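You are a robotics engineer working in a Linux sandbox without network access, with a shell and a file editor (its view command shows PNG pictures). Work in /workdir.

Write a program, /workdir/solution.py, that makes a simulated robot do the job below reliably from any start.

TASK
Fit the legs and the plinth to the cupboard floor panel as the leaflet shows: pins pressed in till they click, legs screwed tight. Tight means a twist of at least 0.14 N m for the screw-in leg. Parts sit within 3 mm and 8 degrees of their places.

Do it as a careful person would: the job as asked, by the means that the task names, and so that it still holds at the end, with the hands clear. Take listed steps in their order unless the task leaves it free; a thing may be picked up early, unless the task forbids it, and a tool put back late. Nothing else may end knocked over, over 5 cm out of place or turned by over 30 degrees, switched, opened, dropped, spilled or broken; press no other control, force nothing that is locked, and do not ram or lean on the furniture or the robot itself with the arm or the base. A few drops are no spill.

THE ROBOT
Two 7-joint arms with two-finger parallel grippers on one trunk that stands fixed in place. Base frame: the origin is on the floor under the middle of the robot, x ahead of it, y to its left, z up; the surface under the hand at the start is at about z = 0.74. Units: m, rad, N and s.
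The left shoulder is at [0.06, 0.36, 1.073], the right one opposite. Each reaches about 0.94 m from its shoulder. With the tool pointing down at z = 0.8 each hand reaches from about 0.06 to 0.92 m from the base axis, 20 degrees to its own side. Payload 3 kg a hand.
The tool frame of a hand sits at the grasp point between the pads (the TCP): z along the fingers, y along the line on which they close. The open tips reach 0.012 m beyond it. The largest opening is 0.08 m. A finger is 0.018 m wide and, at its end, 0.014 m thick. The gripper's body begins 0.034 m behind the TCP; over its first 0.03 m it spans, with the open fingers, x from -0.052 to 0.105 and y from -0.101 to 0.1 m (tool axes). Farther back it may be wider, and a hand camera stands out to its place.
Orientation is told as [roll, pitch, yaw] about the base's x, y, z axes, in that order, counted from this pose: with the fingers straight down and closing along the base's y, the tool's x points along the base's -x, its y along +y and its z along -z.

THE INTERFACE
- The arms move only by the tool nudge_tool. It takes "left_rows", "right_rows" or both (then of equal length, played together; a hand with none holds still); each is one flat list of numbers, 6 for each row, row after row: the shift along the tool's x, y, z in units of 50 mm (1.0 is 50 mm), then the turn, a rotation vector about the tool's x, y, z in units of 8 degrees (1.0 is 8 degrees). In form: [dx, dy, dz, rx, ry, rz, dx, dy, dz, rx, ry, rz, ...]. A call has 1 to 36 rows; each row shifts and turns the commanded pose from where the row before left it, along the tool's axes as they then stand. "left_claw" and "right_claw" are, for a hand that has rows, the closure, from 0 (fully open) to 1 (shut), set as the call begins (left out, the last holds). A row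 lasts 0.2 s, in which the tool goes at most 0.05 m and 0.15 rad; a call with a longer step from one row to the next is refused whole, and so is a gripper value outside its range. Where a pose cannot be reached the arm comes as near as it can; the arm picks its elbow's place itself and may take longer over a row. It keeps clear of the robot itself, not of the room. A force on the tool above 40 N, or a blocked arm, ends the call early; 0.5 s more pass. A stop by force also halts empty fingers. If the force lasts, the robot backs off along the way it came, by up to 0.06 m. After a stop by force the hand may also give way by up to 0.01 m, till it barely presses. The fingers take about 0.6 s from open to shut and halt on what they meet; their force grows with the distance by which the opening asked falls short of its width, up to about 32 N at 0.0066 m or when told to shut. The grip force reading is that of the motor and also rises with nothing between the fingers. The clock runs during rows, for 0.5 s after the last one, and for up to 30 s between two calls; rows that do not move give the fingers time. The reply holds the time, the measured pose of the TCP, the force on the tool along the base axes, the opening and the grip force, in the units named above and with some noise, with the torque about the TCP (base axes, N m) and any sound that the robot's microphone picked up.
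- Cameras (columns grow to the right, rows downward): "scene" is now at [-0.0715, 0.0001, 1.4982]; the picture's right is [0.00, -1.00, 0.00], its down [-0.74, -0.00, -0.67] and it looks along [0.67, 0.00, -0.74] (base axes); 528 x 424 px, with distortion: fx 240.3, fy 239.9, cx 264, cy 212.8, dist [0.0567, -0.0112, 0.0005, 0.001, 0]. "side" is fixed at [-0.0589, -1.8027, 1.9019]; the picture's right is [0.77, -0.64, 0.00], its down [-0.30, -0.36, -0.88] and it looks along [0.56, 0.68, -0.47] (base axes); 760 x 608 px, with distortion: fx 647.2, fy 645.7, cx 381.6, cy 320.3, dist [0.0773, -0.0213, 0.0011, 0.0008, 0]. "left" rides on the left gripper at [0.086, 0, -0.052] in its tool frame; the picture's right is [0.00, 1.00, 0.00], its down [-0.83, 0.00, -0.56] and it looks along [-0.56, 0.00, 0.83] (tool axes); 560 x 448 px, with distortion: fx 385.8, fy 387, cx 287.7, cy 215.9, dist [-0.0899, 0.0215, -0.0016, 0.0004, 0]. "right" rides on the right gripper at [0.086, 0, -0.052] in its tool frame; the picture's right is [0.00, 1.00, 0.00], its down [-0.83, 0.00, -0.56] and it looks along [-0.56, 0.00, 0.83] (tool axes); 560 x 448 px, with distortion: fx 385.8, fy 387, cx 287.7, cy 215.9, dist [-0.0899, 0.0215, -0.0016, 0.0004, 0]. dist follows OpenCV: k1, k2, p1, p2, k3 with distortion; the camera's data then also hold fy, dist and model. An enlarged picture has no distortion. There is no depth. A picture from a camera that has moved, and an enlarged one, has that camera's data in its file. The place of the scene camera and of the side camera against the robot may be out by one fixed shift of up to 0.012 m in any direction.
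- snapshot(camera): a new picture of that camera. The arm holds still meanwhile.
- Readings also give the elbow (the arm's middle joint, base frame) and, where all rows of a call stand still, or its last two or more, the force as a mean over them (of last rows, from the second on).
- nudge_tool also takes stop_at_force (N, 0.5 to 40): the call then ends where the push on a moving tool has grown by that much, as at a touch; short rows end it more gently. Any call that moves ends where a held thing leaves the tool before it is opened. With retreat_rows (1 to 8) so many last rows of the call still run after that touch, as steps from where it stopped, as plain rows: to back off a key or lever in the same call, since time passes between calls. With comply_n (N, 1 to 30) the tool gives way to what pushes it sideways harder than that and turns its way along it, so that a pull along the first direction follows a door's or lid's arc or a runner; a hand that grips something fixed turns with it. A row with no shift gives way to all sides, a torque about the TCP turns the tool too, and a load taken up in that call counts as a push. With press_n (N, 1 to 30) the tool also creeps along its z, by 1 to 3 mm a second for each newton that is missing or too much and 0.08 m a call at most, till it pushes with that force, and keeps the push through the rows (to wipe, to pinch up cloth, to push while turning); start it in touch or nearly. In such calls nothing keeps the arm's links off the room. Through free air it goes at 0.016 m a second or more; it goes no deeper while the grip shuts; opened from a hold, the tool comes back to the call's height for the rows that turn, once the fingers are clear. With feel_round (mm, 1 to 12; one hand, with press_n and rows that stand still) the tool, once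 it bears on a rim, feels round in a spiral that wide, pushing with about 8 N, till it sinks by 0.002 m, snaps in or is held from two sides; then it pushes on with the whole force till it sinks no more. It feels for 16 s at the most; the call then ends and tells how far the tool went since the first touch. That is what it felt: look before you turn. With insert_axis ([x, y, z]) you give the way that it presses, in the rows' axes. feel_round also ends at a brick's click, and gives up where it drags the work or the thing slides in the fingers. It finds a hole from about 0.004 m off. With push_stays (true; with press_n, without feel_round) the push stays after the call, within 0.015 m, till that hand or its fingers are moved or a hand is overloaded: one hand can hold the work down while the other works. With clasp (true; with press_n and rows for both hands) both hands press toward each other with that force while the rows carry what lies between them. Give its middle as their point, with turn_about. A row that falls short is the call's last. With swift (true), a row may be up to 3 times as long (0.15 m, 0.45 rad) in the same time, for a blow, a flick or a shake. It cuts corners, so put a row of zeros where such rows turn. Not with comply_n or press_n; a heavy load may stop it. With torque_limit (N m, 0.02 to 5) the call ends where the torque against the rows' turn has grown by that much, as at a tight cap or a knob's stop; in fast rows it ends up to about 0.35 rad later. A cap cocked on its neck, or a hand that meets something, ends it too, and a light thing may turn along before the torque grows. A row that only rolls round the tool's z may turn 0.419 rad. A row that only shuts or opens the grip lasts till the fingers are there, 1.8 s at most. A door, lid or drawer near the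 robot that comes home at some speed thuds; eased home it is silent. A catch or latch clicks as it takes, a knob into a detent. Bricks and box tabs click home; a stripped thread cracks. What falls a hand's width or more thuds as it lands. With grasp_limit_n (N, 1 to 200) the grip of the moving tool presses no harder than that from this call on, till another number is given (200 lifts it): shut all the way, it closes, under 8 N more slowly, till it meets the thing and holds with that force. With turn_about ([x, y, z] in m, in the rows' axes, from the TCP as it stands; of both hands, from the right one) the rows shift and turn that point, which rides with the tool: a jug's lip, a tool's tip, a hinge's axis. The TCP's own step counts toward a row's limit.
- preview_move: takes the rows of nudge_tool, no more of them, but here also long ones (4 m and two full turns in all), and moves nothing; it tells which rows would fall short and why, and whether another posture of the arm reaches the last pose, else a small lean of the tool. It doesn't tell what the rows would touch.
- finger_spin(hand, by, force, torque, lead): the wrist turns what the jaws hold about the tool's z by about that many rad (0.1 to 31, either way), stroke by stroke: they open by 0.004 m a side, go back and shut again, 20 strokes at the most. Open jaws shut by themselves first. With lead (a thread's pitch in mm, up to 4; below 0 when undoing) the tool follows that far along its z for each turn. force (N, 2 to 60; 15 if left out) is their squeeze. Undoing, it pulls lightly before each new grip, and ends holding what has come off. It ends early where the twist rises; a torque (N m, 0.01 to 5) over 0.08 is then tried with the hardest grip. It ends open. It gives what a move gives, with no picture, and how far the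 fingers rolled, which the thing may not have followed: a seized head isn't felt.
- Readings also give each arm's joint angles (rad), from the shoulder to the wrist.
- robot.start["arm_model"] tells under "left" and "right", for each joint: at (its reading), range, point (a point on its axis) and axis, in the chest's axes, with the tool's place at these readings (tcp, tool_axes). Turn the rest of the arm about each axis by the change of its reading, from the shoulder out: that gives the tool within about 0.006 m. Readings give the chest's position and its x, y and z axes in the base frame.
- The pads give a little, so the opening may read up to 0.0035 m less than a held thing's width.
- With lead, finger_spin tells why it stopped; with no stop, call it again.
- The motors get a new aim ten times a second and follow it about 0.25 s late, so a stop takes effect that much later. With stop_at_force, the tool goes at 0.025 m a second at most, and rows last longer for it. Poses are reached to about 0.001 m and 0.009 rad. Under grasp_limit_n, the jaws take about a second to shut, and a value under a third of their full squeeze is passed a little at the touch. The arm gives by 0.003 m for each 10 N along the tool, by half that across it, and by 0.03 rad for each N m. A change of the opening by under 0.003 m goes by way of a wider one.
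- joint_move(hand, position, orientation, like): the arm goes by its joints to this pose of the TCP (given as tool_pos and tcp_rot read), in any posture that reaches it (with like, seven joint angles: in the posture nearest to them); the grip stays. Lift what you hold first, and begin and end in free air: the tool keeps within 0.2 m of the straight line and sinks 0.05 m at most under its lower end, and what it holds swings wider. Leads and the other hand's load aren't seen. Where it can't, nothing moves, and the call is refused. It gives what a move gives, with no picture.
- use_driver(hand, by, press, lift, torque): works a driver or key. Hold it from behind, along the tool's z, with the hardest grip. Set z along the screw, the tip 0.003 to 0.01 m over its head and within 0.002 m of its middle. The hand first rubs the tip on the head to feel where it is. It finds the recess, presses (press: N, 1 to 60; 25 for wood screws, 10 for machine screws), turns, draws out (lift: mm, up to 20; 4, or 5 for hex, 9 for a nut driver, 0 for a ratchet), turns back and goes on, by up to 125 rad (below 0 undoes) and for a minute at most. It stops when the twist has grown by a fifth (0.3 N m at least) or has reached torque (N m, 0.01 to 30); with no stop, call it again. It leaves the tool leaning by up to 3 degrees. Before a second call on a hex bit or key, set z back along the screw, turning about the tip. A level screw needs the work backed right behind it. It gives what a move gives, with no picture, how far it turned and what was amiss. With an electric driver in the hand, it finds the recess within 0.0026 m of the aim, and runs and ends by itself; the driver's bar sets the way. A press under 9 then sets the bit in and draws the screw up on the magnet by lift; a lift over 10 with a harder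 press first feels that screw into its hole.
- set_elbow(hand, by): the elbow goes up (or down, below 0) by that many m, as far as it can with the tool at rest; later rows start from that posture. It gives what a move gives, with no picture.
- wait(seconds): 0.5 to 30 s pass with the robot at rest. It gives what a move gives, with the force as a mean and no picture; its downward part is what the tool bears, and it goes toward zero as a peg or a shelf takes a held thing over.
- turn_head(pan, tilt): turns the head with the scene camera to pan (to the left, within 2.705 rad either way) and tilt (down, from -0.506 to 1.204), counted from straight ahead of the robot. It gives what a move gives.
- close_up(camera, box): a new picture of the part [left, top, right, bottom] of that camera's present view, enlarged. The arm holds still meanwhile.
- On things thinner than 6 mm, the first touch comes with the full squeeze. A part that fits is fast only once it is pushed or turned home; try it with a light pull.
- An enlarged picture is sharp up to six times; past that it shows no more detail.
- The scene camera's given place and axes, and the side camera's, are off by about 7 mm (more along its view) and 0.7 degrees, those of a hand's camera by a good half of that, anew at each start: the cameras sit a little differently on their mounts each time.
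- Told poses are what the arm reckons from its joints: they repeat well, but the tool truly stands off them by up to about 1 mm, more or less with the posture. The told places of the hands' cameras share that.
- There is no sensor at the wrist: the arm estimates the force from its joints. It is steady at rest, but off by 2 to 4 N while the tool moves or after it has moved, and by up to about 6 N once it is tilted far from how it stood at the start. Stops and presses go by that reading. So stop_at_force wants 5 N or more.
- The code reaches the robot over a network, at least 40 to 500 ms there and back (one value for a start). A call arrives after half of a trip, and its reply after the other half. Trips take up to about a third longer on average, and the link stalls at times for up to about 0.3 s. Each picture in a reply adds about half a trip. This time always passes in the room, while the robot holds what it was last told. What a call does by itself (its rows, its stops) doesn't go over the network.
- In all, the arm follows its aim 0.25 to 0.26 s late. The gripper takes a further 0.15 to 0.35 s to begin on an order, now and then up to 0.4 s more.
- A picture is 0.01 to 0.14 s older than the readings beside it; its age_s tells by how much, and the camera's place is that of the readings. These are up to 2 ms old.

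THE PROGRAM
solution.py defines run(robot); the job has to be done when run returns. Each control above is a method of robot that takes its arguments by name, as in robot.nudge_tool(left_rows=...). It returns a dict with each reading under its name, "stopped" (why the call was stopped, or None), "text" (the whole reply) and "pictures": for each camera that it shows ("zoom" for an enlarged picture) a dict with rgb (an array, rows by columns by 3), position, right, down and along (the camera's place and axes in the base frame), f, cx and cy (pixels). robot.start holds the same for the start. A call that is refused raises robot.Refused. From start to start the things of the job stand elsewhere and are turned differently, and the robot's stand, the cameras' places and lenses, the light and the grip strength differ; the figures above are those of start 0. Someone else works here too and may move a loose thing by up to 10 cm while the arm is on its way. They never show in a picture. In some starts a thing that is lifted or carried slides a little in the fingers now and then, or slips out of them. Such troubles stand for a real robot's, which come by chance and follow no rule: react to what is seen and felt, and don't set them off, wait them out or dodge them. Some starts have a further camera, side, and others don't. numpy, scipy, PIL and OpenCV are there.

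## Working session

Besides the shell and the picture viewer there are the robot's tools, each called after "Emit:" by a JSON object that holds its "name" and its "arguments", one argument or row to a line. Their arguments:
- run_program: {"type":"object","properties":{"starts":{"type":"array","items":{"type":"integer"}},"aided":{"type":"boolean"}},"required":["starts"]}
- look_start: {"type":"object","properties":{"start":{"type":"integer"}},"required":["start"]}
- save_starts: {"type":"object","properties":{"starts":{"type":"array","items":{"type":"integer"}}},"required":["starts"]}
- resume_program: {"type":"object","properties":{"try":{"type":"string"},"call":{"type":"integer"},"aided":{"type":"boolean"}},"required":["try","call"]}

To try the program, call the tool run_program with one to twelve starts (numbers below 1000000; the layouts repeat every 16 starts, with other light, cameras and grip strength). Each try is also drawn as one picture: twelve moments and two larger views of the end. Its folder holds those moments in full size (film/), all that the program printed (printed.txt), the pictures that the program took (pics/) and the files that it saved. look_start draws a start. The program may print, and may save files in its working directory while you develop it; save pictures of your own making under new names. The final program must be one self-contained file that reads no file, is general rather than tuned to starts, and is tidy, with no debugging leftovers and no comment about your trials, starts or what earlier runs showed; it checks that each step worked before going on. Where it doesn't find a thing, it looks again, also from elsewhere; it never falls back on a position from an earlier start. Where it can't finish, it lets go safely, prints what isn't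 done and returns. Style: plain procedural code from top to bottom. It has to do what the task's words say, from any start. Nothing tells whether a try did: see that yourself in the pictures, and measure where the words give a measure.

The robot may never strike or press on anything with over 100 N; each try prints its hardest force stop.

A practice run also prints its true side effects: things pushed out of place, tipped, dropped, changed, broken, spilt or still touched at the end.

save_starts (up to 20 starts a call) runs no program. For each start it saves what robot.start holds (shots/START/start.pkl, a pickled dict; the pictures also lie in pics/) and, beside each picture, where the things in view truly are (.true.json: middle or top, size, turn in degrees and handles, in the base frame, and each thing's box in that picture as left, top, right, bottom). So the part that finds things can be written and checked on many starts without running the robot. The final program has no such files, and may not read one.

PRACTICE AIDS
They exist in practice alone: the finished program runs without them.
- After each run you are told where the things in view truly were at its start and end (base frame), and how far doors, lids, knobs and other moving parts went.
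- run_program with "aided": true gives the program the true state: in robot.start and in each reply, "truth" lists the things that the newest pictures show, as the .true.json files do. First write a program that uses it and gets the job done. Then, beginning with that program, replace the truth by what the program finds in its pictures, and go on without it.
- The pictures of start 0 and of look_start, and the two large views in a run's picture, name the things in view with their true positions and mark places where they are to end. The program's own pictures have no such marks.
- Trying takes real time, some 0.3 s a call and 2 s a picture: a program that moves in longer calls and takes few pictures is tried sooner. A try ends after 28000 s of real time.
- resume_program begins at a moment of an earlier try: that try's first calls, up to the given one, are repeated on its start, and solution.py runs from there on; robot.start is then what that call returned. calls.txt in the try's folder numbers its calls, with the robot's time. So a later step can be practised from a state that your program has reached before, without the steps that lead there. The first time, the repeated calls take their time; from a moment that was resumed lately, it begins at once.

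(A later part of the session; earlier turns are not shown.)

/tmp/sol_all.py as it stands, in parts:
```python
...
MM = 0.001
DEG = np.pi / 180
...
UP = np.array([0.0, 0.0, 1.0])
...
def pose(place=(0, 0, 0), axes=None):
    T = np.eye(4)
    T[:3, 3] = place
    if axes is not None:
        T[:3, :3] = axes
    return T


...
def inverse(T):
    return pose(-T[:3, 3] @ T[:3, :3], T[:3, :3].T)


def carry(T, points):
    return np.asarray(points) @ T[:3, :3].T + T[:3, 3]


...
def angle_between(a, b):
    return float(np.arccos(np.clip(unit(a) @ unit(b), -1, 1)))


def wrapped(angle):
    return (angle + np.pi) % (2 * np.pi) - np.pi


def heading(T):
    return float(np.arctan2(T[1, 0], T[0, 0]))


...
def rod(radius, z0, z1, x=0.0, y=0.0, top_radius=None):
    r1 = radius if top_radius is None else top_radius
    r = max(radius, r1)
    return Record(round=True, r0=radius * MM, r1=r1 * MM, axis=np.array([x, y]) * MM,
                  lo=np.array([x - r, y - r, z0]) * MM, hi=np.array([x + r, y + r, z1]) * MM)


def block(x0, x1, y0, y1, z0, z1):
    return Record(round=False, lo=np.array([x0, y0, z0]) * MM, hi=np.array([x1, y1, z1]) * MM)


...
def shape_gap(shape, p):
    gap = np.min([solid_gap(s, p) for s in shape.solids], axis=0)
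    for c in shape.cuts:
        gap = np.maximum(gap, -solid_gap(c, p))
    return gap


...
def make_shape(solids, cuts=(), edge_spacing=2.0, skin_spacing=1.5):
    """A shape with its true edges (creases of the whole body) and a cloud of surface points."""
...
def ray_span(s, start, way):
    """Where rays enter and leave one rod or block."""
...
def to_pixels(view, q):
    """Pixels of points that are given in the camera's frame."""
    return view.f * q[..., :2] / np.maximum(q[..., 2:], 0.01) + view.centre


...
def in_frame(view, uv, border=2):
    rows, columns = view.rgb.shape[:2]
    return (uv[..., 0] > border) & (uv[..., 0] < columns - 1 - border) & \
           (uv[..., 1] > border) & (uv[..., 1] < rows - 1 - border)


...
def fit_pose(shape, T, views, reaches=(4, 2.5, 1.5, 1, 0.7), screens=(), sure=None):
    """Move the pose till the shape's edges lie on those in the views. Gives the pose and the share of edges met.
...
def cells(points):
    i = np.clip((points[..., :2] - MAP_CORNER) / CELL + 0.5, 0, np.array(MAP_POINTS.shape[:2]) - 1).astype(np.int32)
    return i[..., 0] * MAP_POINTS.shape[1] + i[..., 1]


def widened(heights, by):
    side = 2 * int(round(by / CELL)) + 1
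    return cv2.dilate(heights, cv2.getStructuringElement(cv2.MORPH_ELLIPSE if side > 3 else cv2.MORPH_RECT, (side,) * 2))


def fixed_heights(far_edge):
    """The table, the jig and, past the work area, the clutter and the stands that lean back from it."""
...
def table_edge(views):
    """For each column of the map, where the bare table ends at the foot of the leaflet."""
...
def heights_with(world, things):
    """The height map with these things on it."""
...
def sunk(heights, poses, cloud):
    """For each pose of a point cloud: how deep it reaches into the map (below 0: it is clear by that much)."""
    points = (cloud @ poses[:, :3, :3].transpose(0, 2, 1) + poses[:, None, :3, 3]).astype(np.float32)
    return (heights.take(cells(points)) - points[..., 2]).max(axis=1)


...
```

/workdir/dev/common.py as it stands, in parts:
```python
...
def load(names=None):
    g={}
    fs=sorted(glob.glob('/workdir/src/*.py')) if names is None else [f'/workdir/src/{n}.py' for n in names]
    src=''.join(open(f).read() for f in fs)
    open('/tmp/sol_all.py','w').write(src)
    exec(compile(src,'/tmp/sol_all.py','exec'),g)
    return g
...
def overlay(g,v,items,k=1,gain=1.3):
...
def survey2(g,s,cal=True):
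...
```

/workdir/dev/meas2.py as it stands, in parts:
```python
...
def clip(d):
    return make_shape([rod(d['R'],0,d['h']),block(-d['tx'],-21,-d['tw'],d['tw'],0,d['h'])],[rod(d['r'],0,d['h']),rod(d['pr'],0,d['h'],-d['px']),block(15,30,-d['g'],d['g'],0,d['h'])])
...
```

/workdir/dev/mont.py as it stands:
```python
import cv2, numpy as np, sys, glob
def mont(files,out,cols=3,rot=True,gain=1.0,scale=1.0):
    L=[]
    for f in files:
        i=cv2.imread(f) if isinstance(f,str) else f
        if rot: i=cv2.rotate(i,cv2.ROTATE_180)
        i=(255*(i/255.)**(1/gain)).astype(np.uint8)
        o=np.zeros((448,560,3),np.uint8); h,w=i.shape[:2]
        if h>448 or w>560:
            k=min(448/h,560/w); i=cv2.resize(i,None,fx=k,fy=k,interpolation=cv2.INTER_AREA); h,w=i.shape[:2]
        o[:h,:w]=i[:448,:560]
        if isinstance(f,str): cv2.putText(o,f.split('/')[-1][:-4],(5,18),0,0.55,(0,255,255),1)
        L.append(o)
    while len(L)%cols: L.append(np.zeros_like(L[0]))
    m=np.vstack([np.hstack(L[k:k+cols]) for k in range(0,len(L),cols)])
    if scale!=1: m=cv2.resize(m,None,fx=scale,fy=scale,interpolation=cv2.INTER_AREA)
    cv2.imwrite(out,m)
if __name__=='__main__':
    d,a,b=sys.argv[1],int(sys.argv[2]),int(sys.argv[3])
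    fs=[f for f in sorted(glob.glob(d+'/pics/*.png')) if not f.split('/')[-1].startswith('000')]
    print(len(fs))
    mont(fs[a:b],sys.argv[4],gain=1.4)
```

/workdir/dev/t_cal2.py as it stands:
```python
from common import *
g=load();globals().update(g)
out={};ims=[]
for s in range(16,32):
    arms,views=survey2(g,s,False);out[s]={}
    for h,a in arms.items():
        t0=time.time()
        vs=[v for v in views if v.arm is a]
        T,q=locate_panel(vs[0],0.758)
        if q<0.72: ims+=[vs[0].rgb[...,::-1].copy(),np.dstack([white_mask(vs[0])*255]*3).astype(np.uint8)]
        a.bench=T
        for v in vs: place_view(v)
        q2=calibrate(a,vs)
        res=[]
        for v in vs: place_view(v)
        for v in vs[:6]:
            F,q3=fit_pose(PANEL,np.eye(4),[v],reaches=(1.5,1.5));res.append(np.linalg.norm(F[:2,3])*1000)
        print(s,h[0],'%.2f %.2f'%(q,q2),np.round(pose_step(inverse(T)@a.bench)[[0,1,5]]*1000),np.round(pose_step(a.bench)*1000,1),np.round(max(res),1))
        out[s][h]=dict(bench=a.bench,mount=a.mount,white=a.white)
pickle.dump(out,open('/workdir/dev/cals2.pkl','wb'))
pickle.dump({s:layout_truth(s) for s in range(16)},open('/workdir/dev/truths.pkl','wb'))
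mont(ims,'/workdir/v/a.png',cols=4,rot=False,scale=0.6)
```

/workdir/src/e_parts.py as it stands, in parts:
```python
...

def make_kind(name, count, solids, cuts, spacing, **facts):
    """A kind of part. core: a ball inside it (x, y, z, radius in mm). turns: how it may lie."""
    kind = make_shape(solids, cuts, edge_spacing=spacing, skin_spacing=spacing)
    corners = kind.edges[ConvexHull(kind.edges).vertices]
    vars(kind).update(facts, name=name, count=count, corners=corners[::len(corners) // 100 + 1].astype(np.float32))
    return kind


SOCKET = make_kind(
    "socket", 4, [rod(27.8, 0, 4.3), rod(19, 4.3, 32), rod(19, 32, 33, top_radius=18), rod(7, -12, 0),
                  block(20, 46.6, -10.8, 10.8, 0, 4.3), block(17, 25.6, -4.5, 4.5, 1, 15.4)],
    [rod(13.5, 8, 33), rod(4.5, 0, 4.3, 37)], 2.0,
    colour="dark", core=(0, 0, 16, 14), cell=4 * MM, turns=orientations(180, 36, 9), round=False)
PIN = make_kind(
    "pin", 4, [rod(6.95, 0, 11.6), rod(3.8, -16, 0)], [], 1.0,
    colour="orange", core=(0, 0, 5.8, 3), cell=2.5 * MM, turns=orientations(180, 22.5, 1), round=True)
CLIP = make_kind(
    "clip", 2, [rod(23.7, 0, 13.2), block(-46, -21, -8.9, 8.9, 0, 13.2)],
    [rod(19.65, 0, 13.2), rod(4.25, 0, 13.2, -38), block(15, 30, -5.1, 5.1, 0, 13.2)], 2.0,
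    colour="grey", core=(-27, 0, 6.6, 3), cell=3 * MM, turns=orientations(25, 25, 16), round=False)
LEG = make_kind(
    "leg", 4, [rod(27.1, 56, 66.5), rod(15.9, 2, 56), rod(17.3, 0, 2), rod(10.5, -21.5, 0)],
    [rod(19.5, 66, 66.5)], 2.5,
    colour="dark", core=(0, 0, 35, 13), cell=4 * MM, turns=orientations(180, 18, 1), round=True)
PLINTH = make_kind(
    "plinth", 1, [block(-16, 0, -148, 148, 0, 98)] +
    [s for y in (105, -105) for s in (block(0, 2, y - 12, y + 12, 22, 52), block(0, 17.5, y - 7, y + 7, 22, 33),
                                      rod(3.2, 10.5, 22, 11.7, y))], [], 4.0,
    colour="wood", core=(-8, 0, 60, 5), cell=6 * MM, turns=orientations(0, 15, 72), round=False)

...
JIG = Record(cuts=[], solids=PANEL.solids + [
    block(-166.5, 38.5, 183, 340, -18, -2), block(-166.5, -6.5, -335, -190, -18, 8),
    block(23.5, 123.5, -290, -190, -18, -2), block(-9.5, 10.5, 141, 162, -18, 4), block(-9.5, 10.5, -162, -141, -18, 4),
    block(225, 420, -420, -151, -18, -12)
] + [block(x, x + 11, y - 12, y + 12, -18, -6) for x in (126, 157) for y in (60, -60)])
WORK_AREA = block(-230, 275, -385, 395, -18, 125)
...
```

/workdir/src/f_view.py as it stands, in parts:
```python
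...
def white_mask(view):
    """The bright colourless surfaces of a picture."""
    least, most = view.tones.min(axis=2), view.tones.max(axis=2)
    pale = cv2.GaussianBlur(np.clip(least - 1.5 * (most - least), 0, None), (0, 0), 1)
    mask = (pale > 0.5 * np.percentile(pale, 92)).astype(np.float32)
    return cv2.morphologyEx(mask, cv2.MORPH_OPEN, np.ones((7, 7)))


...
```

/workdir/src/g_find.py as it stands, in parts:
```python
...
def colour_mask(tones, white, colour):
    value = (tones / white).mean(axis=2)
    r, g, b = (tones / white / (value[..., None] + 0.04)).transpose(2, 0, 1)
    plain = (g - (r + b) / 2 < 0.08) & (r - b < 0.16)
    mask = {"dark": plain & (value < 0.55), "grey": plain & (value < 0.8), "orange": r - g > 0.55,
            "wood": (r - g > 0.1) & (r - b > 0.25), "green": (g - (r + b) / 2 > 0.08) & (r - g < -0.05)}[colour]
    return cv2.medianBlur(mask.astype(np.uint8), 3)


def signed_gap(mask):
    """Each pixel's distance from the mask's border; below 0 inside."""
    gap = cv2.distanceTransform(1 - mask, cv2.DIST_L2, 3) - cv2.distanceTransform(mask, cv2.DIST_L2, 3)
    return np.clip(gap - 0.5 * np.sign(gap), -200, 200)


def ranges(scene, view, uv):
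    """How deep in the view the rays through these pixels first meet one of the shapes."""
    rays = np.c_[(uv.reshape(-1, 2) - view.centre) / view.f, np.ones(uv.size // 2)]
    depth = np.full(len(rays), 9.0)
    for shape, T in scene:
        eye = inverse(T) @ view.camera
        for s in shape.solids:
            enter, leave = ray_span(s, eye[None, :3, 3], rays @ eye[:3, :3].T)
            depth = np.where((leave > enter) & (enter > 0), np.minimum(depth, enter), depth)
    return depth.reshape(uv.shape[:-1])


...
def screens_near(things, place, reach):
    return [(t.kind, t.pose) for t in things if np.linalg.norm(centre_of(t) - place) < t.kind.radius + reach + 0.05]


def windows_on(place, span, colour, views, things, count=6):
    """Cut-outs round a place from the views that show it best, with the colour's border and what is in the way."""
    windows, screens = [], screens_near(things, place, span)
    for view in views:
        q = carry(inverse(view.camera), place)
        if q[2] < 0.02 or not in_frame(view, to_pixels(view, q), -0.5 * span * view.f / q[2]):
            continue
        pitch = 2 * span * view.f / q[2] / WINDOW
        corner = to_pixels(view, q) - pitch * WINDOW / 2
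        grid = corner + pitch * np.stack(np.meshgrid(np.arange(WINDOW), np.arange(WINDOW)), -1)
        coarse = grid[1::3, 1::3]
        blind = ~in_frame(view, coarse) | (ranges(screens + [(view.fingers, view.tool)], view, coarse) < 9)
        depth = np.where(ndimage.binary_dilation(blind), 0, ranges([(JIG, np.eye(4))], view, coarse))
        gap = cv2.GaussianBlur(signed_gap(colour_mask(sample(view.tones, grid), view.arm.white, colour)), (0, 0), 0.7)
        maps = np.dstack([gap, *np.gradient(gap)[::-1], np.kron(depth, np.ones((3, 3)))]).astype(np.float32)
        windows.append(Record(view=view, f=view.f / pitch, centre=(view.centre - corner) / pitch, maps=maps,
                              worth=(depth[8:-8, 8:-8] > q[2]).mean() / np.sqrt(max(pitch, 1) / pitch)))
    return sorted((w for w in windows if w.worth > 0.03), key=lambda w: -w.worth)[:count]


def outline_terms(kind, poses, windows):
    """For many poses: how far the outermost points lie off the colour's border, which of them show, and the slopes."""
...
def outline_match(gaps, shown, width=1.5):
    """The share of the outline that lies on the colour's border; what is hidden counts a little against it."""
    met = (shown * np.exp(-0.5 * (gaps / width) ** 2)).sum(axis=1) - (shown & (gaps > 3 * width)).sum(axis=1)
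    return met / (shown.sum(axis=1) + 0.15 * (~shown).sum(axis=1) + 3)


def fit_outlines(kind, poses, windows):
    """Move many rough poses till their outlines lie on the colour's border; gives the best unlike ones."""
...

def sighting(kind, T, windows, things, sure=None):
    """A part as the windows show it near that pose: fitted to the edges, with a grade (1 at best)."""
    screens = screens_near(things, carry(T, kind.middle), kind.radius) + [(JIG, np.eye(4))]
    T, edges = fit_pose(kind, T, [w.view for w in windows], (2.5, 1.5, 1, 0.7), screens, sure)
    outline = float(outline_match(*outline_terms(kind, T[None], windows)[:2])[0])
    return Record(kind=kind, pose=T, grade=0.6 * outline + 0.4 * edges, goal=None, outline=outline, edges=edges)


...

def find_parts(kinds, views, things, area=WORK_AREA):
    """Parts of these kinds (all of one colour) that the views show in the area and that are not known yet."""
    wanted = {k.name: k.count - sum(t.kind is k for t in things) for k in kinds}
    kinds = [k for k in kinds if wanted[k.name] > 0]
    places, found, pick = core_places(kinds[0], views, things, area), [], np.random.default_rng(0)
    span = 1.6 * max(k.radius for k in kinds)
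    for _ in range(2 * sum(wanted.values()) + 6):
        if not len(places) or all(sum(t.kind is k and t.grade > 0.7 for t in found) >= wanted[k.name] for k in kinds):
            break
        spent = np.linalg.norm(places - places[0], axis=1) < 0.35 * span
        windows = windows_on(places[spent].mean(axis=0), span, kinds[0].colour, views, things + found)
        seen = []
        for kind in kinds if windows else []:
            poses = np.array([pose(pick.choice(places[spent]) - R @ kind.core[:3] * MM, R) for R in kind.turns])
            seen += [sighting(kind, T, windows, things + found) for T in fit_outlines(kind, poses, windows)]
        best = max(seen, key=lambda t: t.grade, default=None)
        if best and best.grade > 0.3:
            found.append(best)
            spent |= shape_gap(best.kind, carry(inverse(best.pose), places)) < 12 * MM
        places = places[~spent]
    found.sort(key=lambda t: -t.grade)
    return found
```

View /workdir/v/a.png

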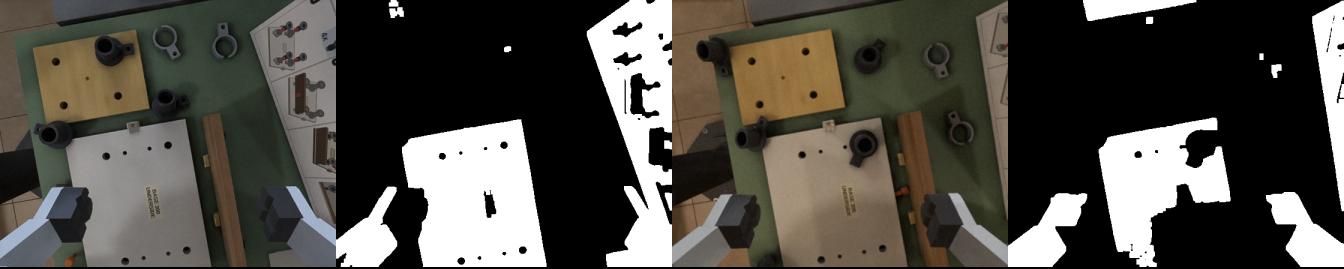

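```bash
cd /workdir; python - <<'E'
s=open('/workdir/src/f_view.py').read()
s=s.replace('''    least, most = view.tones.min(axis=2), view.tones.max(axis=2)
''','''    least = view.tones.min(axis=2)
    shade = view.tones / np.median(view.tones[least >= np.percentile(least, 80)], axis=0)
    least, most = shade.min(axis=2), shade.max(axis=2)
''')
open('/workdir/src/f_view.py','w').write(s)

s=open('/workdir/src/g_find.py').read()
s=s.replace('"orange": r - g > 0.55','"orange": r - g > 0.47')
s=s.replace('''        for s in shape.solids:
            enter, leave = ray_span(s, eye[None, :3, 3], rays @ eye[:3, :3].T)
            depth = np.where((leave > enter) & (enter > 0), np.minimum(depth, enter), depth)
''','''        start, ways = eye[None, :3, 3], rays @ eye[:3, :3].T
        cuts = [ray_span(c, start, ways) for c in shape.cuts]
        for s in shape.solids:
            enter, leave = ray_span(s, start, ways)
            through = leave - enter - sum(np.maximum(np.minimum(leave, b) - np.maximum(enter, a), 0) for a, b in cuts)
            depth = np.where((through > 0.2 * MM) & (enter > 0), np.minimum(depth, enter), depth)
''')
s=s.replace("maps=maps,\n","maps=maps, grid=coarse,\n")
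s=s.replace("    return met / (shown.sum(axis=1) + 0.15 * (~shown).sum(axis=1) + 3)","    return met / (shown.sum(axis=1) + 0.3 * (~shown).sum(axis=1) + 3)")
i=s.index("def sighting");j=s.index("def find_parts")
s=s[:i]+'''def likeness(kind, T, windows):
    """By how much the part's colour fills its outline more than the rim round it, and how much of it is shown."""
    inside, around, whole = [], [], 0
    for w in windows:
        own, gap, depth = ranges([(kind, T)], w.view, w.grid), w.maps[1::3, 1::3, 0], w.maps[1::3, 1::3, 3]
        covered = own < 9
        rim = ndimage.binary_dilation(covered, iterations=2) & ~covered
        inside.append(gap[covered & (own < depth + 2 * MM)] < 1)
        around.append(gap[rim & (depth > 0)] < -1)
        whole += covered.sum()
    inside, around = np.concatenate(inside), np.concatenate(around)
    return inside.sum() / (len(inside) + 1) - 1.5 * around.sum() / (len(around) + 1), len(inside) / (whole + 1)


def sighting(kind, T, windows, things, sure=None):
    """A part as the windows show it near that pose: fitted to the edges, with a grade (1 at best)."""
    screens = screens_near(things, carry(T, kind.middle), kind.radius) + [(JIG, np.eye(4))]
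    T, edges = fit_pose(kind, T, [w.view for w in windows], (2.5, 1.5, 1, 0.7), screens, sure)
    outline = float(outline_match(*outline_terms(kind, T[None], windows)[:2])[0])
    alike, shown = likeness(kind, T, windows)
    return Record(kind=kind, pose=T, grade=0.3 * outline + 0.3 * edges + 0.4 * alike, goal=None, outline=outline, edges=edges, alike=alike, shown=shown)


def core_places(kinds, views, things, floor, area):
    """Places in the area where all views allow a ball of the kinds' colour as big as a core; the likeliest first."""
    cell, colour, ball = kinds[0].cell, kinds[0].colour, kinds[0].core[3] * MM
    ticks = [np.arange(a, b, cell, dtype=np.float32) for a, b in zip(area.lo, area.hi)]
    points = np.stack(np.meshgrid(*ticks, indexing="ij"), -1).reshape(-1, 3)
    above = points[:, 2] - floor.take(cells(points))
    alive = np.flatnonzero((above > kinds[0].rests[0] * MM) & (above < kinds[0].rests[1] * MM))
    doubt, votes = np.full(len(points), 9.0), np.full(len(points), 0.3)
    doubt[alive] = 0.25
    for view in views:
        gap = signed_gap(colour_mask(view.tones, view.arm.white, colour))
        coarse = np.stack(np.meshgrid(*[np.arange(2, n + 4, 4) for n in gap.shape[::-1]]), -1)
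        solid = np.minimum(ndimage.minimum_filter(ranges([(view.fingers, view.tool)], view, coarse), 5),
                           ranges([(JIG, np.eye(4))] + [(t.kind, t.pose) for t in things], view, coarse))
        q = carry(inverse(view.camera).astype(np.float32), points[alive])
        uv = to_pixels(view, q)
        inside = in_frame(view, uv)
        (u, v), depth = (uv[inside] + 0.5).astype(int).T, q[inside, 2]
        clear = depth < solid[v // 4, u // 4]
        shown = alive[inside][clear]
        doubt[shown] += np.clip((gap[v, u] * depth / view.f + ball) / (1.5 * cell), 0, 1)[clear]
        votes[shown] += 1
        alive = alive[doubt[alive] < 3]
    doubt = np.where(doubt < 3, doubt / votes, 1).reshape([len(t) for t in ticks])
    crowded = ndimage.uniform_filter((doubt < 0.3) * 1.0, int(3 * kinds[0].radius / cell))
    rank = (ndimage.uniform_filter(doubt, 3) + 3 * crowded).ravel()
    chosen = np.flatnonzero(doubt < 0.3)
    return points[chosen[np.argsort(rank[chosen])]].astype(float)


def find_parts(world, kinds, views, area=WORK_AREA):
    """Parts of these kinds (all of one colour) that the views show in the area and that are not known yet."""
    things = world.things
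    wanted = {k.name: k.count - sum(t.kind is k for t in things) for k in kinds}
    floor = np.minimum(heights_with(world, things), np.where(world.ground > 12 * MM, -1, 35 * MM))
    places, found, pick = core_places(kinds, views, things, floor, area), [], np.random.default_rng(0)
    span, support = max(1.6 * kinds[0].radius, 40 * MM), widened(floor, 12 * MM)
    for _ in range(2 * sum(wanted.values()) + 6):
        if not len(places) or all(sum(t.kind is k and t.grade > 0.65 for t in found) >= wanted[k.name] for k in kinds):
            break
        spent = np.linalg.norm(places - places[0], axis=1) < 0.6 * kinds[0].radius
        windows = windows_on(places[spent].mean(axis=0), span, kinds[0].colour, views, things + found)
        seen = []
        for kind in kinds if windows else []:
            poses = np.array([pose(pick.choice(places[spent]) - R @ kind.core[:3] * MM, R) for R in kind.turns])
            seen += [sighting(kind, T, windows, things + found) for T in fit_outlines(kind, poses, windows)]
        best = max((t for t in seen if sunk(support, t.pose[None], t.kind.corners)[0] > -8 * MM),
                   key=lambda t: t.grade, default=None)
        if best and best.grade > 0.3:
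            found.append(best)
            spent |= shape_gap(best.kind, carry(inverse(best.pose), places)) < 12 * MM
        places = places[~spent]
    found.sort(key=lambda t: -t.grade)
    return found


'''
open('/workdir/src/g_find.py','w').write(s)
s=open('/workdir/src/e_parts.py').read()
s=s.replace('core=(0, 0, 16, 14),','core=(0, 0, 16, 14), rests=(8, 36),').replace('core=(0, 0, 5.8, 3),','core=(0, 0, 5.8, 3), rests=(-10, 28),').replace('core=(-27, 0, 6.6, 3),','core=(-27, 0, 6.6, 3), rests=(0, 20),').replace('core=(0, 0, 35, 13),','core=(0, 0, 35, 13), rests=(4, 62),').replace('core=(-8, 0, 60, 5),','core=(-8, 0, 60, 5), rests=(45, 70),')
open('/workdir/src/e_parts.py','w').write(s)
E
cd dev; cat > t_det.py <<'E'
from common import *
g=load();globals().update(g)
TR=pickle.load(open('truths.pkl','rb'))
verbose='-v' in sys.argv
for s in [int(a) for a in sys.argv[1:] if a!='-v']:
    arms,views=survey2(g,s);T=TR[s%16];t00=time.time()
    edge=table_edge(views);world=Record(things=[],ground=fixed_heights(edge));out=[]
    for kinds in ([PLINTH],[LEG,SOCKET],[CLIP],[PIN]):
        t0=time.time();F=find_parts(world,kinds,views);dt=time.time()-t0
        for kind in kinds:
            f=[t for t in F if t.kind is kind];world.things+=f[:kind.count]
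            line=[];ok=[]
            for n,t in enumerate(f):
                c=carry(arms['left'].bench@t.pose,kind.middle);tl=angle_between(t.pose[:3,2],UP)/DEG
                d,x=min([(np.linalg.norm(c-x['centre']),i) for i,x in enumerate(T) if kind.name in x['name']]);x=T[x]
                dy=0 if kind.round else abs(wrapped(heading(t.pose)-(x['yaw']+90)*DEG))/DEG
                good=d<0.005 and abs(tl-x['tilt'])<8 and (dy<10 or x['tilt']>10)
                if verbose or good!=(n<kind.count): line.append('%s(%d,%d,%d t%d/%d y%d o%.2f e%.2f a%.2f s%.2f d%d)'%('' if good else '!',*(t.pose[:3,3]*1000),tl,x['tilt'],heading(t.pose)/DEG,t.outline,t.edges,t.alike,t.shown,d*1000))
                ok.append(t.grade)
            out.append('%s %.0fs %d/%d min%.2f next%.2f '%(kind.name,dt,min(len(f),kind.count),kind.count,min(ok[:kind.count]+[9]),max(ok[kind.count:]+[0]))+' '.join(line))
    print(s,(' | ' if not verbose else '\n   ').join(out),flush=True)
    pickle.dump(([(t.kind.name,t.pose,t.grade) for t in world.things],edge),open(f'/workdir/dev/w/things{s}.pkl','wb'))
    mont([overlay(g,v,[(t.kind,t.pose) for t in world.things]) for v in views if 'side' in v.tag],f'/workdir/v/det{s}.png',cols=4,rot=False,scale=0.85)
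E
mkdir -p w; export OMP_NUM_THREADS=1 OPENBLAS_NUM_THREADS=1; python t_cal2.py | awk '{print $1,$2,$3,$4}' | tr '\n' ';'; echo; python t_det.py 21 -v & python t_det.py 17 -v > /tmp/o2; wait; cat /tmp/o2
```

```text
16 l 0.91 0.92;16 r 0.91 0.94;17 l 0.92 0.89;17 r 0.85 0.88;18 l 0.82 0.91;18 r 0.81 0.93;19 l 0.80 0.95;19 r 0.92 0.94;20 l 0.76 0.67;20 r 0.94 0.93;21 l 0.88 0.91;21 r 0.75 0.89;22 l 0.85 0.84;22 r 0.86 0.84;23 l 0.86 0.87;23 r 0.90 0.86;24 l 0.69 0.95;24 r 0.96 0.91;25 l 0.86 0.91;25 r 0.86 0.75;26 l 0.90 0.93;26 r 0.94 0.89;27 l 0.91 0.88;27 r 0.86 0.94;28 l 0.86 0.82;28 r 0.89 0.96;29 l 0.70 0.83;29 r 0.86 0.80;30 l 0.88 0.89;30 r 0.94 0.91;31 l 0.94 0.94;31 r 0.90 0.90;
21 plinth 2s 1/1 min0.77 next0.37 !(235,24,-18 t0/0 y9 o0.69 e0.54 a0.99 s0.70 d18) !(-126,261,-23 t25/0 y69 o0.71 e0.16 a0.27 s0.56 d399)
   leg 6s 4/4 min0.59 next0.00 (-69,-167,6 t40/40 y-22 o0.82 e0.39 a0.98 s0.99 d2) (-164,-109,2 t0/0 y8 o0.86 e0.37 a0.95 s0.96 d1) (14,-316,3 t0/0 y-25 o0.70 e0.31 a0.93 s0.99 d1) (-131,-304,7 t0/0 y42 o0.60 e0.11 a0.96 s0.52 d1)
   socket 6s 2/4 min0.82 next0.00 (-162,1,-4 t27/27 y48 o0.92 e0.64 a0.90 s1.00 d1) (-151,107,-4 t18/18 y135 o0.84 e0.59 a0.97 s1.00 d1)
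   clip 5s 2/2 min0.83 next0.45 (91,236,-17 t0/0 y106 o0.87 e0.78 a0.98 s1.00 d1) (180,331,-17 t0/0 y10 o0.82 e0.71 a0.92 s0.96 d1) !(-160,2,-1 t44/0 y-138 o0.30 e0.25 a0.70 s0.01 d328) !(-157,122,-13 t49/0 y162 o0.42 e0.21 a0.63 s0.04 d268)
   pin 5s 4/4 min0.65 next0.00 (12,-191,-2 t0/0 y-6 o0.76 e0.50 a0.96 s1.00 d1) (104,-301,-1 t0/0 y-5 o0.77 e0.46 a0.96 s0.95 d2) (129,-104,-1 t0/0 y-19 o0.80 e0.41 a0.96 s1.00 d1) (190,-205,-10 t89/91 y-82 o0.60 e0.28 a0.96 s1.00 d2)
17 plinth 1s 1/1 min0.73 next0.00 (154,0,-17 t0/0 y0 o0.58 e0.56 a0.98 s0.83 d1)
   leg 9s 4/4 min0.66 next0.35 (39,-166,2 t0/0 y-12 o0.70 e0.41 a0.94 s0.96 d1) (-41,-305,8 t0/0 y-36 o0.64 e0.46 a0.94 s0.79 d1) (170,-320,2 t1/0 y2 o0.78 e0.39 a0.87 s0.62 d1) (-182,-168,2 t0/0 y-69 o0.80 e0.22 a0.90 s0.99 d1) !(213,397,-11 t80/0 y-62 o0.43 e0.21 a0.39 s0.60 d176)
   socket 9s 3/4 min0.80 next0.00 (196,221,-6 t0/0 y129 o0.88 e0.53 a1.00 s0.97 d1) (-56,169,0 t2/3 y-13 o0.89 e0.53 a0.98 s0.95 d1) (-166,124,-4 t27/27 y23 o0.92 e0.54 a0.91 s1.00 d1)
   clip 5s 2/2 min0.81 next0.43 (95,198,-17 t0/0 y-51 o0.89 e0.72 a0.98 s1.00 d1) (225,317,-17 t1/0 y-3 o0.82 e0.64 a0.93 s0.84 d1) !(-168,127,-7 t38/0 y-169 o0.26 e0.33 a0.64 s0.02 d259)
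   pin 6s 4/4 min0.66 next0.00 (53,-324,-1 t0/0 y6 o0.69 e0.55 a0.92 s1.00 d1) (65,-102,3 t24/23 y-25 o0.69 e0.47 a0.94 s0.87 d2) (195,-222,-1 t0/0 y-13 o0.72 e0.40 a0.96 s0.99 d1) (204,17,-1 t0/0 y-8 o0.55 e0.44 a0.92 s0.83 d1)
```

```bash
cd /workdir/dev; cat > t_mask.py <<'E'
from common import *
g=load();globals().update(g)
ims=[]
for s in map(int,sys.argv[3:]):
    arms,views=survey2(g,s)
    for v in views:
        if not (v.arm.hand[0]+v.tag).startswith(tuple(sys.argv[1].split(','))): continue
        ims+=[v.rgb[...,::-1].copy(),np.dstack([colour_mask(v.tones,v.arm.white,sys.argv[2])*255]*3)]
mont(ims,'/workdir/v/sv.png',cols=6,rot=False,gain=1.5,scale=0.6)
E
python t_mask.py lnearside dark 21 17 20
```

```text
(no output)
```

View /workdir/v/sv.png

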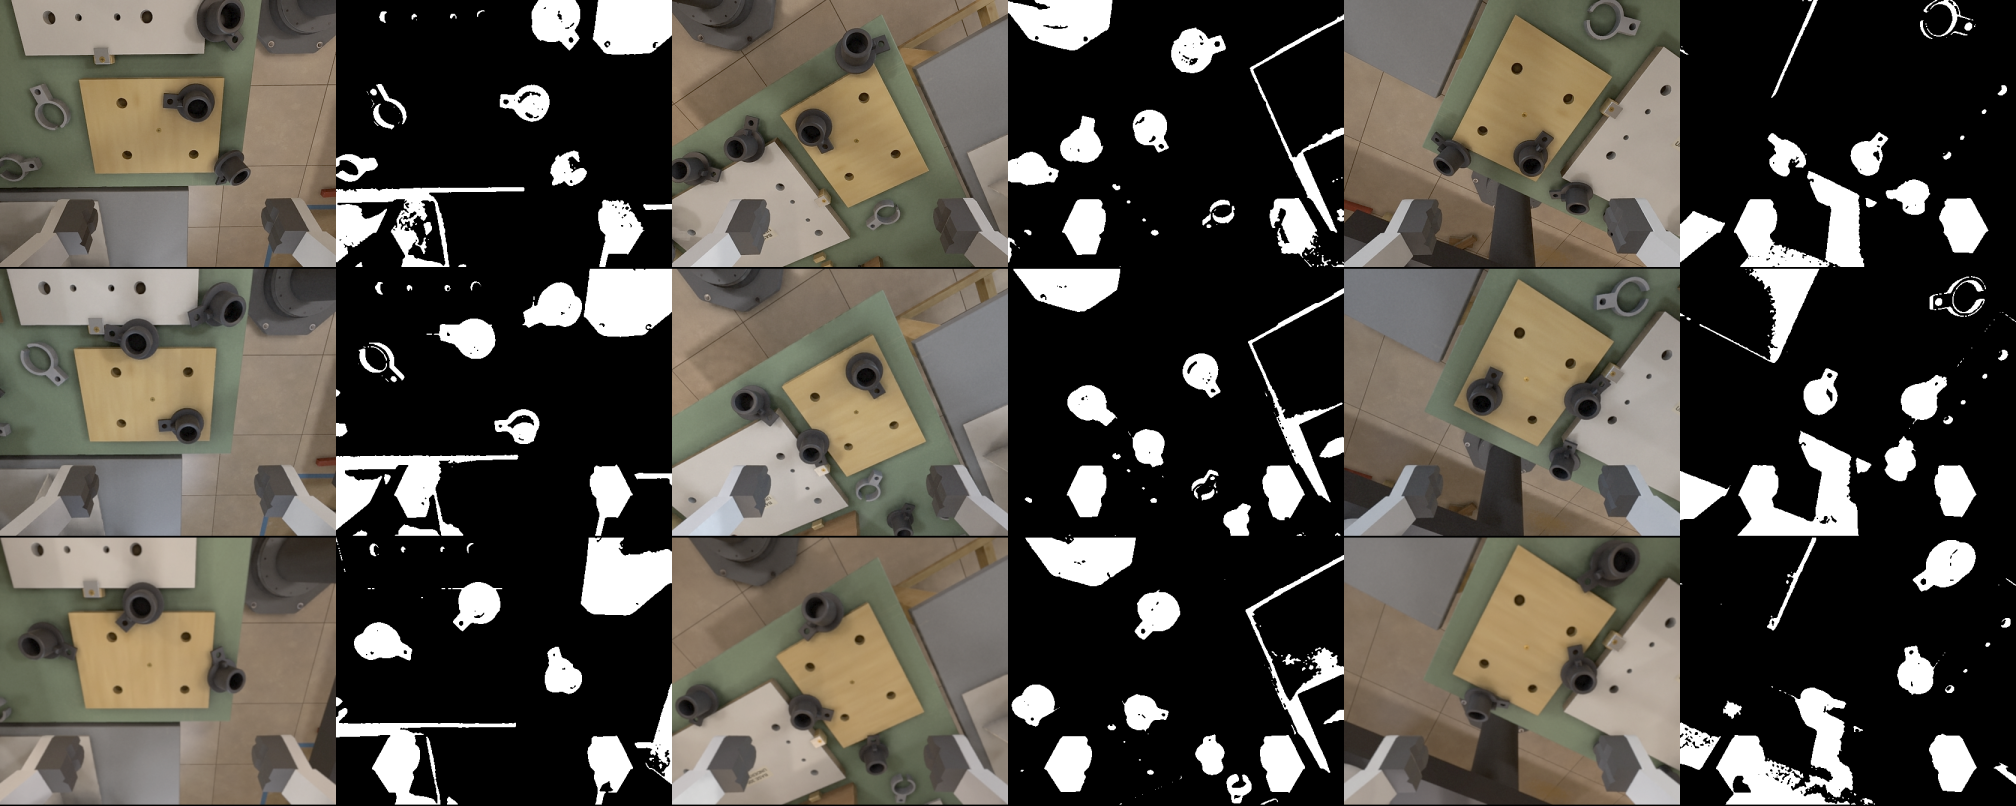

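```bash
cd /workdir; python - <<'E'
s=open('/workdir/src/g_find.py').read()
s=s.replace("plain = (g - (r + b) / 2 < 0.08) & (r - b < 0.16)","plain = (g - (r + b) / 2 < 0.08) & (r - b < 0.16 + 0.6 * np.maximum(0.5 - value, 0))")
s=s.replace("ranges([(kind, T)], w.view, w.grid)","ranges([(kind.body, T)], w.view, w.grid)")
open('/workdir/src/g_find.py','w').write(s)
s=open('/workdir/src/e_parts.py').read()
s=s.replace('''def make_kind(name, count, solids, cuts, spacing, **facts):''','''def make_kind(name, count, solids, cuts, spacing, fittings=(), **facts):''')
s=s.replace('''    kind = make_shape(solids, cuts, edge_spacing=spacing, skin_spacing=spacing)
    corners = kind.edges[ConvexHull(kind.edges).vertices]
    vars(kind).update(facts, name=name, count=count, corners=corners[::len(corners) // 100 + 1].astype(np.float32))
''','''    kind, body = make_shape(solids + list(fittings), cuts, spacing, spacing), make_shape(solids, cuts, spacing, 10)
    corners = body.edges[ConvexHull(body.edges).vertices].astype(np.float32)
    vars(kind).update(facts, name=name, count=count, body=body, corners=corners[::len(corners) // 100 + 1])
''')
s=s.replace('''[block(-16, 0, -148, 148, 0, 98)] +
''','''[block(-16, 0, -148, 148, 0, 98)], [], 4.0,
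''').replace("rod(3.2, 10.5, 22, 11.7, y))], [], 4.0,","rod(3.2, 10.5, 22, 11.7, y))],")
open('/workdir/src/e_parts.py','w').write(s)
E
cd dev; export OMP_NUM_THREADS=1 OPENBLAS_NUM_THREADS=1; python t_det.py 16 17 18 19 20 21 22 23 > /tmp/o1 & python t_det.py 24 25 26 27 28 29 30 31 > /tmp/o2; wait; cat /tmp/o1 /tmp/o2
```

```text
16 plinth 1s 1/1 min0.77 next0.00  | leg 7s 4/4 min0.65 next0.00  | socket 7s 3/4 min0.76 next0.00  | clip 5s 2/2 min0.78 next0.50  | pin 5s 4/4 min0.63 next0.00 
17 plinth 1s 1/1 min0.72 next0.00 !(157,0,-24 t3/0 y0 o0.72 e0.40 a0.96 s0.85 d6) | leg 8s 4/4 min0.67 next0.00  | socket 8s 4/4 min0.79 next0.00  | clip 6s 2/2 min0.81 next0.35  | pin 6s 4/4 min0.62 next0.00 
18 plinth 2s 1/1 min0.73 next0.41 !(138,8,-16 t0/0 y-179 o0.72 e0.41 a0.98 s0.33 d19) | leg 8s 4/4 min0.64 next0.00  | socket 8s 4/4 min0.71 next0.00 !(-18,303,-5 t11/0 y-2 o0.75 e0.35 a0.95 s0.92 d2) | clip 6s 2/2 min0.44 next0.44 !(-24,306,-20 t47/0 y-175 o0.24 e0.24 a0.75 s0.01 d198) | pin 6s 3/4 min0.65 next0.00 
19 plinth 1s 1/1 min0.75 next0.00  | leg 11s 4/4 min0.62 next0.39  | socket 11s 4/4 min0.80 next0.00  | clip 5s 2/2 min0.88 next0.42  | pin 6s 4/4 min0.61 next0.00 !(-122,-304,6 t58/0 y20 o0.59 e0.43 a0.81 s0.75 d9)
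20 plinth 1s 1/1 min0.74 next0.00  | leg 7s 4/4 min0.68 next0.00  | socket 7s 4/4 min0.71 next0.00  | clip 6s 2/2 min0.34 next0.33 !(-154,-103,16 t85/0 y-158 o0.31 e0.26 a0.42 s0.04 d489) | pin 6s 4/4 min0.63 next0.00 
21 plinth 2s 1/1 min0.78 next0.38  | leg 8s 4/4 min0.68 next0.00  | socket 8s 4/4 min0.80 next0.00  | clip 6s 2/2 min0.83 next0.45  | pin 6s 4/4 min0.65 next0.00 
22 plinth 1s 1/1 min0.79 next0.00  | leg 5s 4/4 min0.54 next0.00  | socket 5s 1/4 min0.81 next0.00  | clip 5s 2/2 min0.79 next0.37  | pin 5s 4/4 min0.68 next0.00 
23 plinth 1s 1/1 min0.76 next0.00  | leg 7s 4/4 min0.62 next0.00  | socket 7s 3/4 min0.63 next0.00  | clip 4s 2/2 min0.88 next0.51  | pin 5s 4/4 min0.58 next0.00 
24 plinth 4s 1/1 min0.57 next0.36 !(169,-46,-39 t10/0 y6 o0.73 e0.20 a0.73 s0.84 d60) | leg 8s 4/4 min0.69 next0.39  | socket 8s 4/4 min0.78 next0.00  | clip 5s 2/2 min0.78 next0.42  | pin 6s 4/4 min0.62 next0.00 
25 plinth 1s 1/1 min0.74 next0.00  | leg 7s 4/4 min0.60 next0.00  | socket 7s 4/4 min0.67 next0.00 !(-125,304,-4 t13/0 y5 o0.65 e0.41 a0.88 s0.80 d5) | clip 5s 2/2 min0.80 next0.38  | pin 6s 4/4 min0.55 next0.00 
26 plinth 1s 1/1 min0.77 next0.00  | leg 8s 4/4 min0.74 next0.00  | socket 8s 4/4 min0.78 next0.00  | clip 5s 2/2 min0.86 next0.34  | pin 6s 4/4 min0.55 next0.00 
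27 plinth 1s 1/1 min0.77 next0.00  | leg 5s 4/4 min0.73 next0.00  | socket 5s 1/4 min0.81 next0.00  | clip 4s 2/2 min0.77 next0.35  | pin 4s 4/4 min0.67 next0.00 
28 plinth 1s 1/1 min0.77 next0.00  | leg 11s 4/4 min0.60 next0.00  | socket 11s 4/4 min0.75 next0.00  | clip 5s 2/2 min0.83 next0.00  | pin 6s 4/4 min0.67 next0.00 
29 plinth 1s 1/1 min0.75 next0.00  | leg 7s 4/4 min0.63 next0.00  | socket 7s 4/4 min0.71 next0.00  | clip 6s 2/2 min0.77 next0.52  | pin 6s 4/4 min0.62 next0.00 
30 plinth 1s 1/1 min0.77 next0.00  | leg 8s 4/4 min0.67 next0.00  | socket 8s 4/4 min0.74 next0.00  | clip 5s 2/2 min0.83 next0.36  | pin 6s 4/4 min0.67 next0.00 !(209,-80,-1 t1/0 y-4 o0.69 e0.34 a0.96 s1.00 d166)
31 plinth 1s 1/1 min0.76 next0.00  | leg 7s 4/4 min0.70 next0.00  | socket 7s 4/4 min0.78 next0.00  | clip 5s 2/2 min0.77 next0.36  | pin 6s 4/4 min0.62 next0.00 
```

```bash
cd /workdir/dev; python t_mask.py lnearside dark 22 27 16 23
```

```text
(no output)
```

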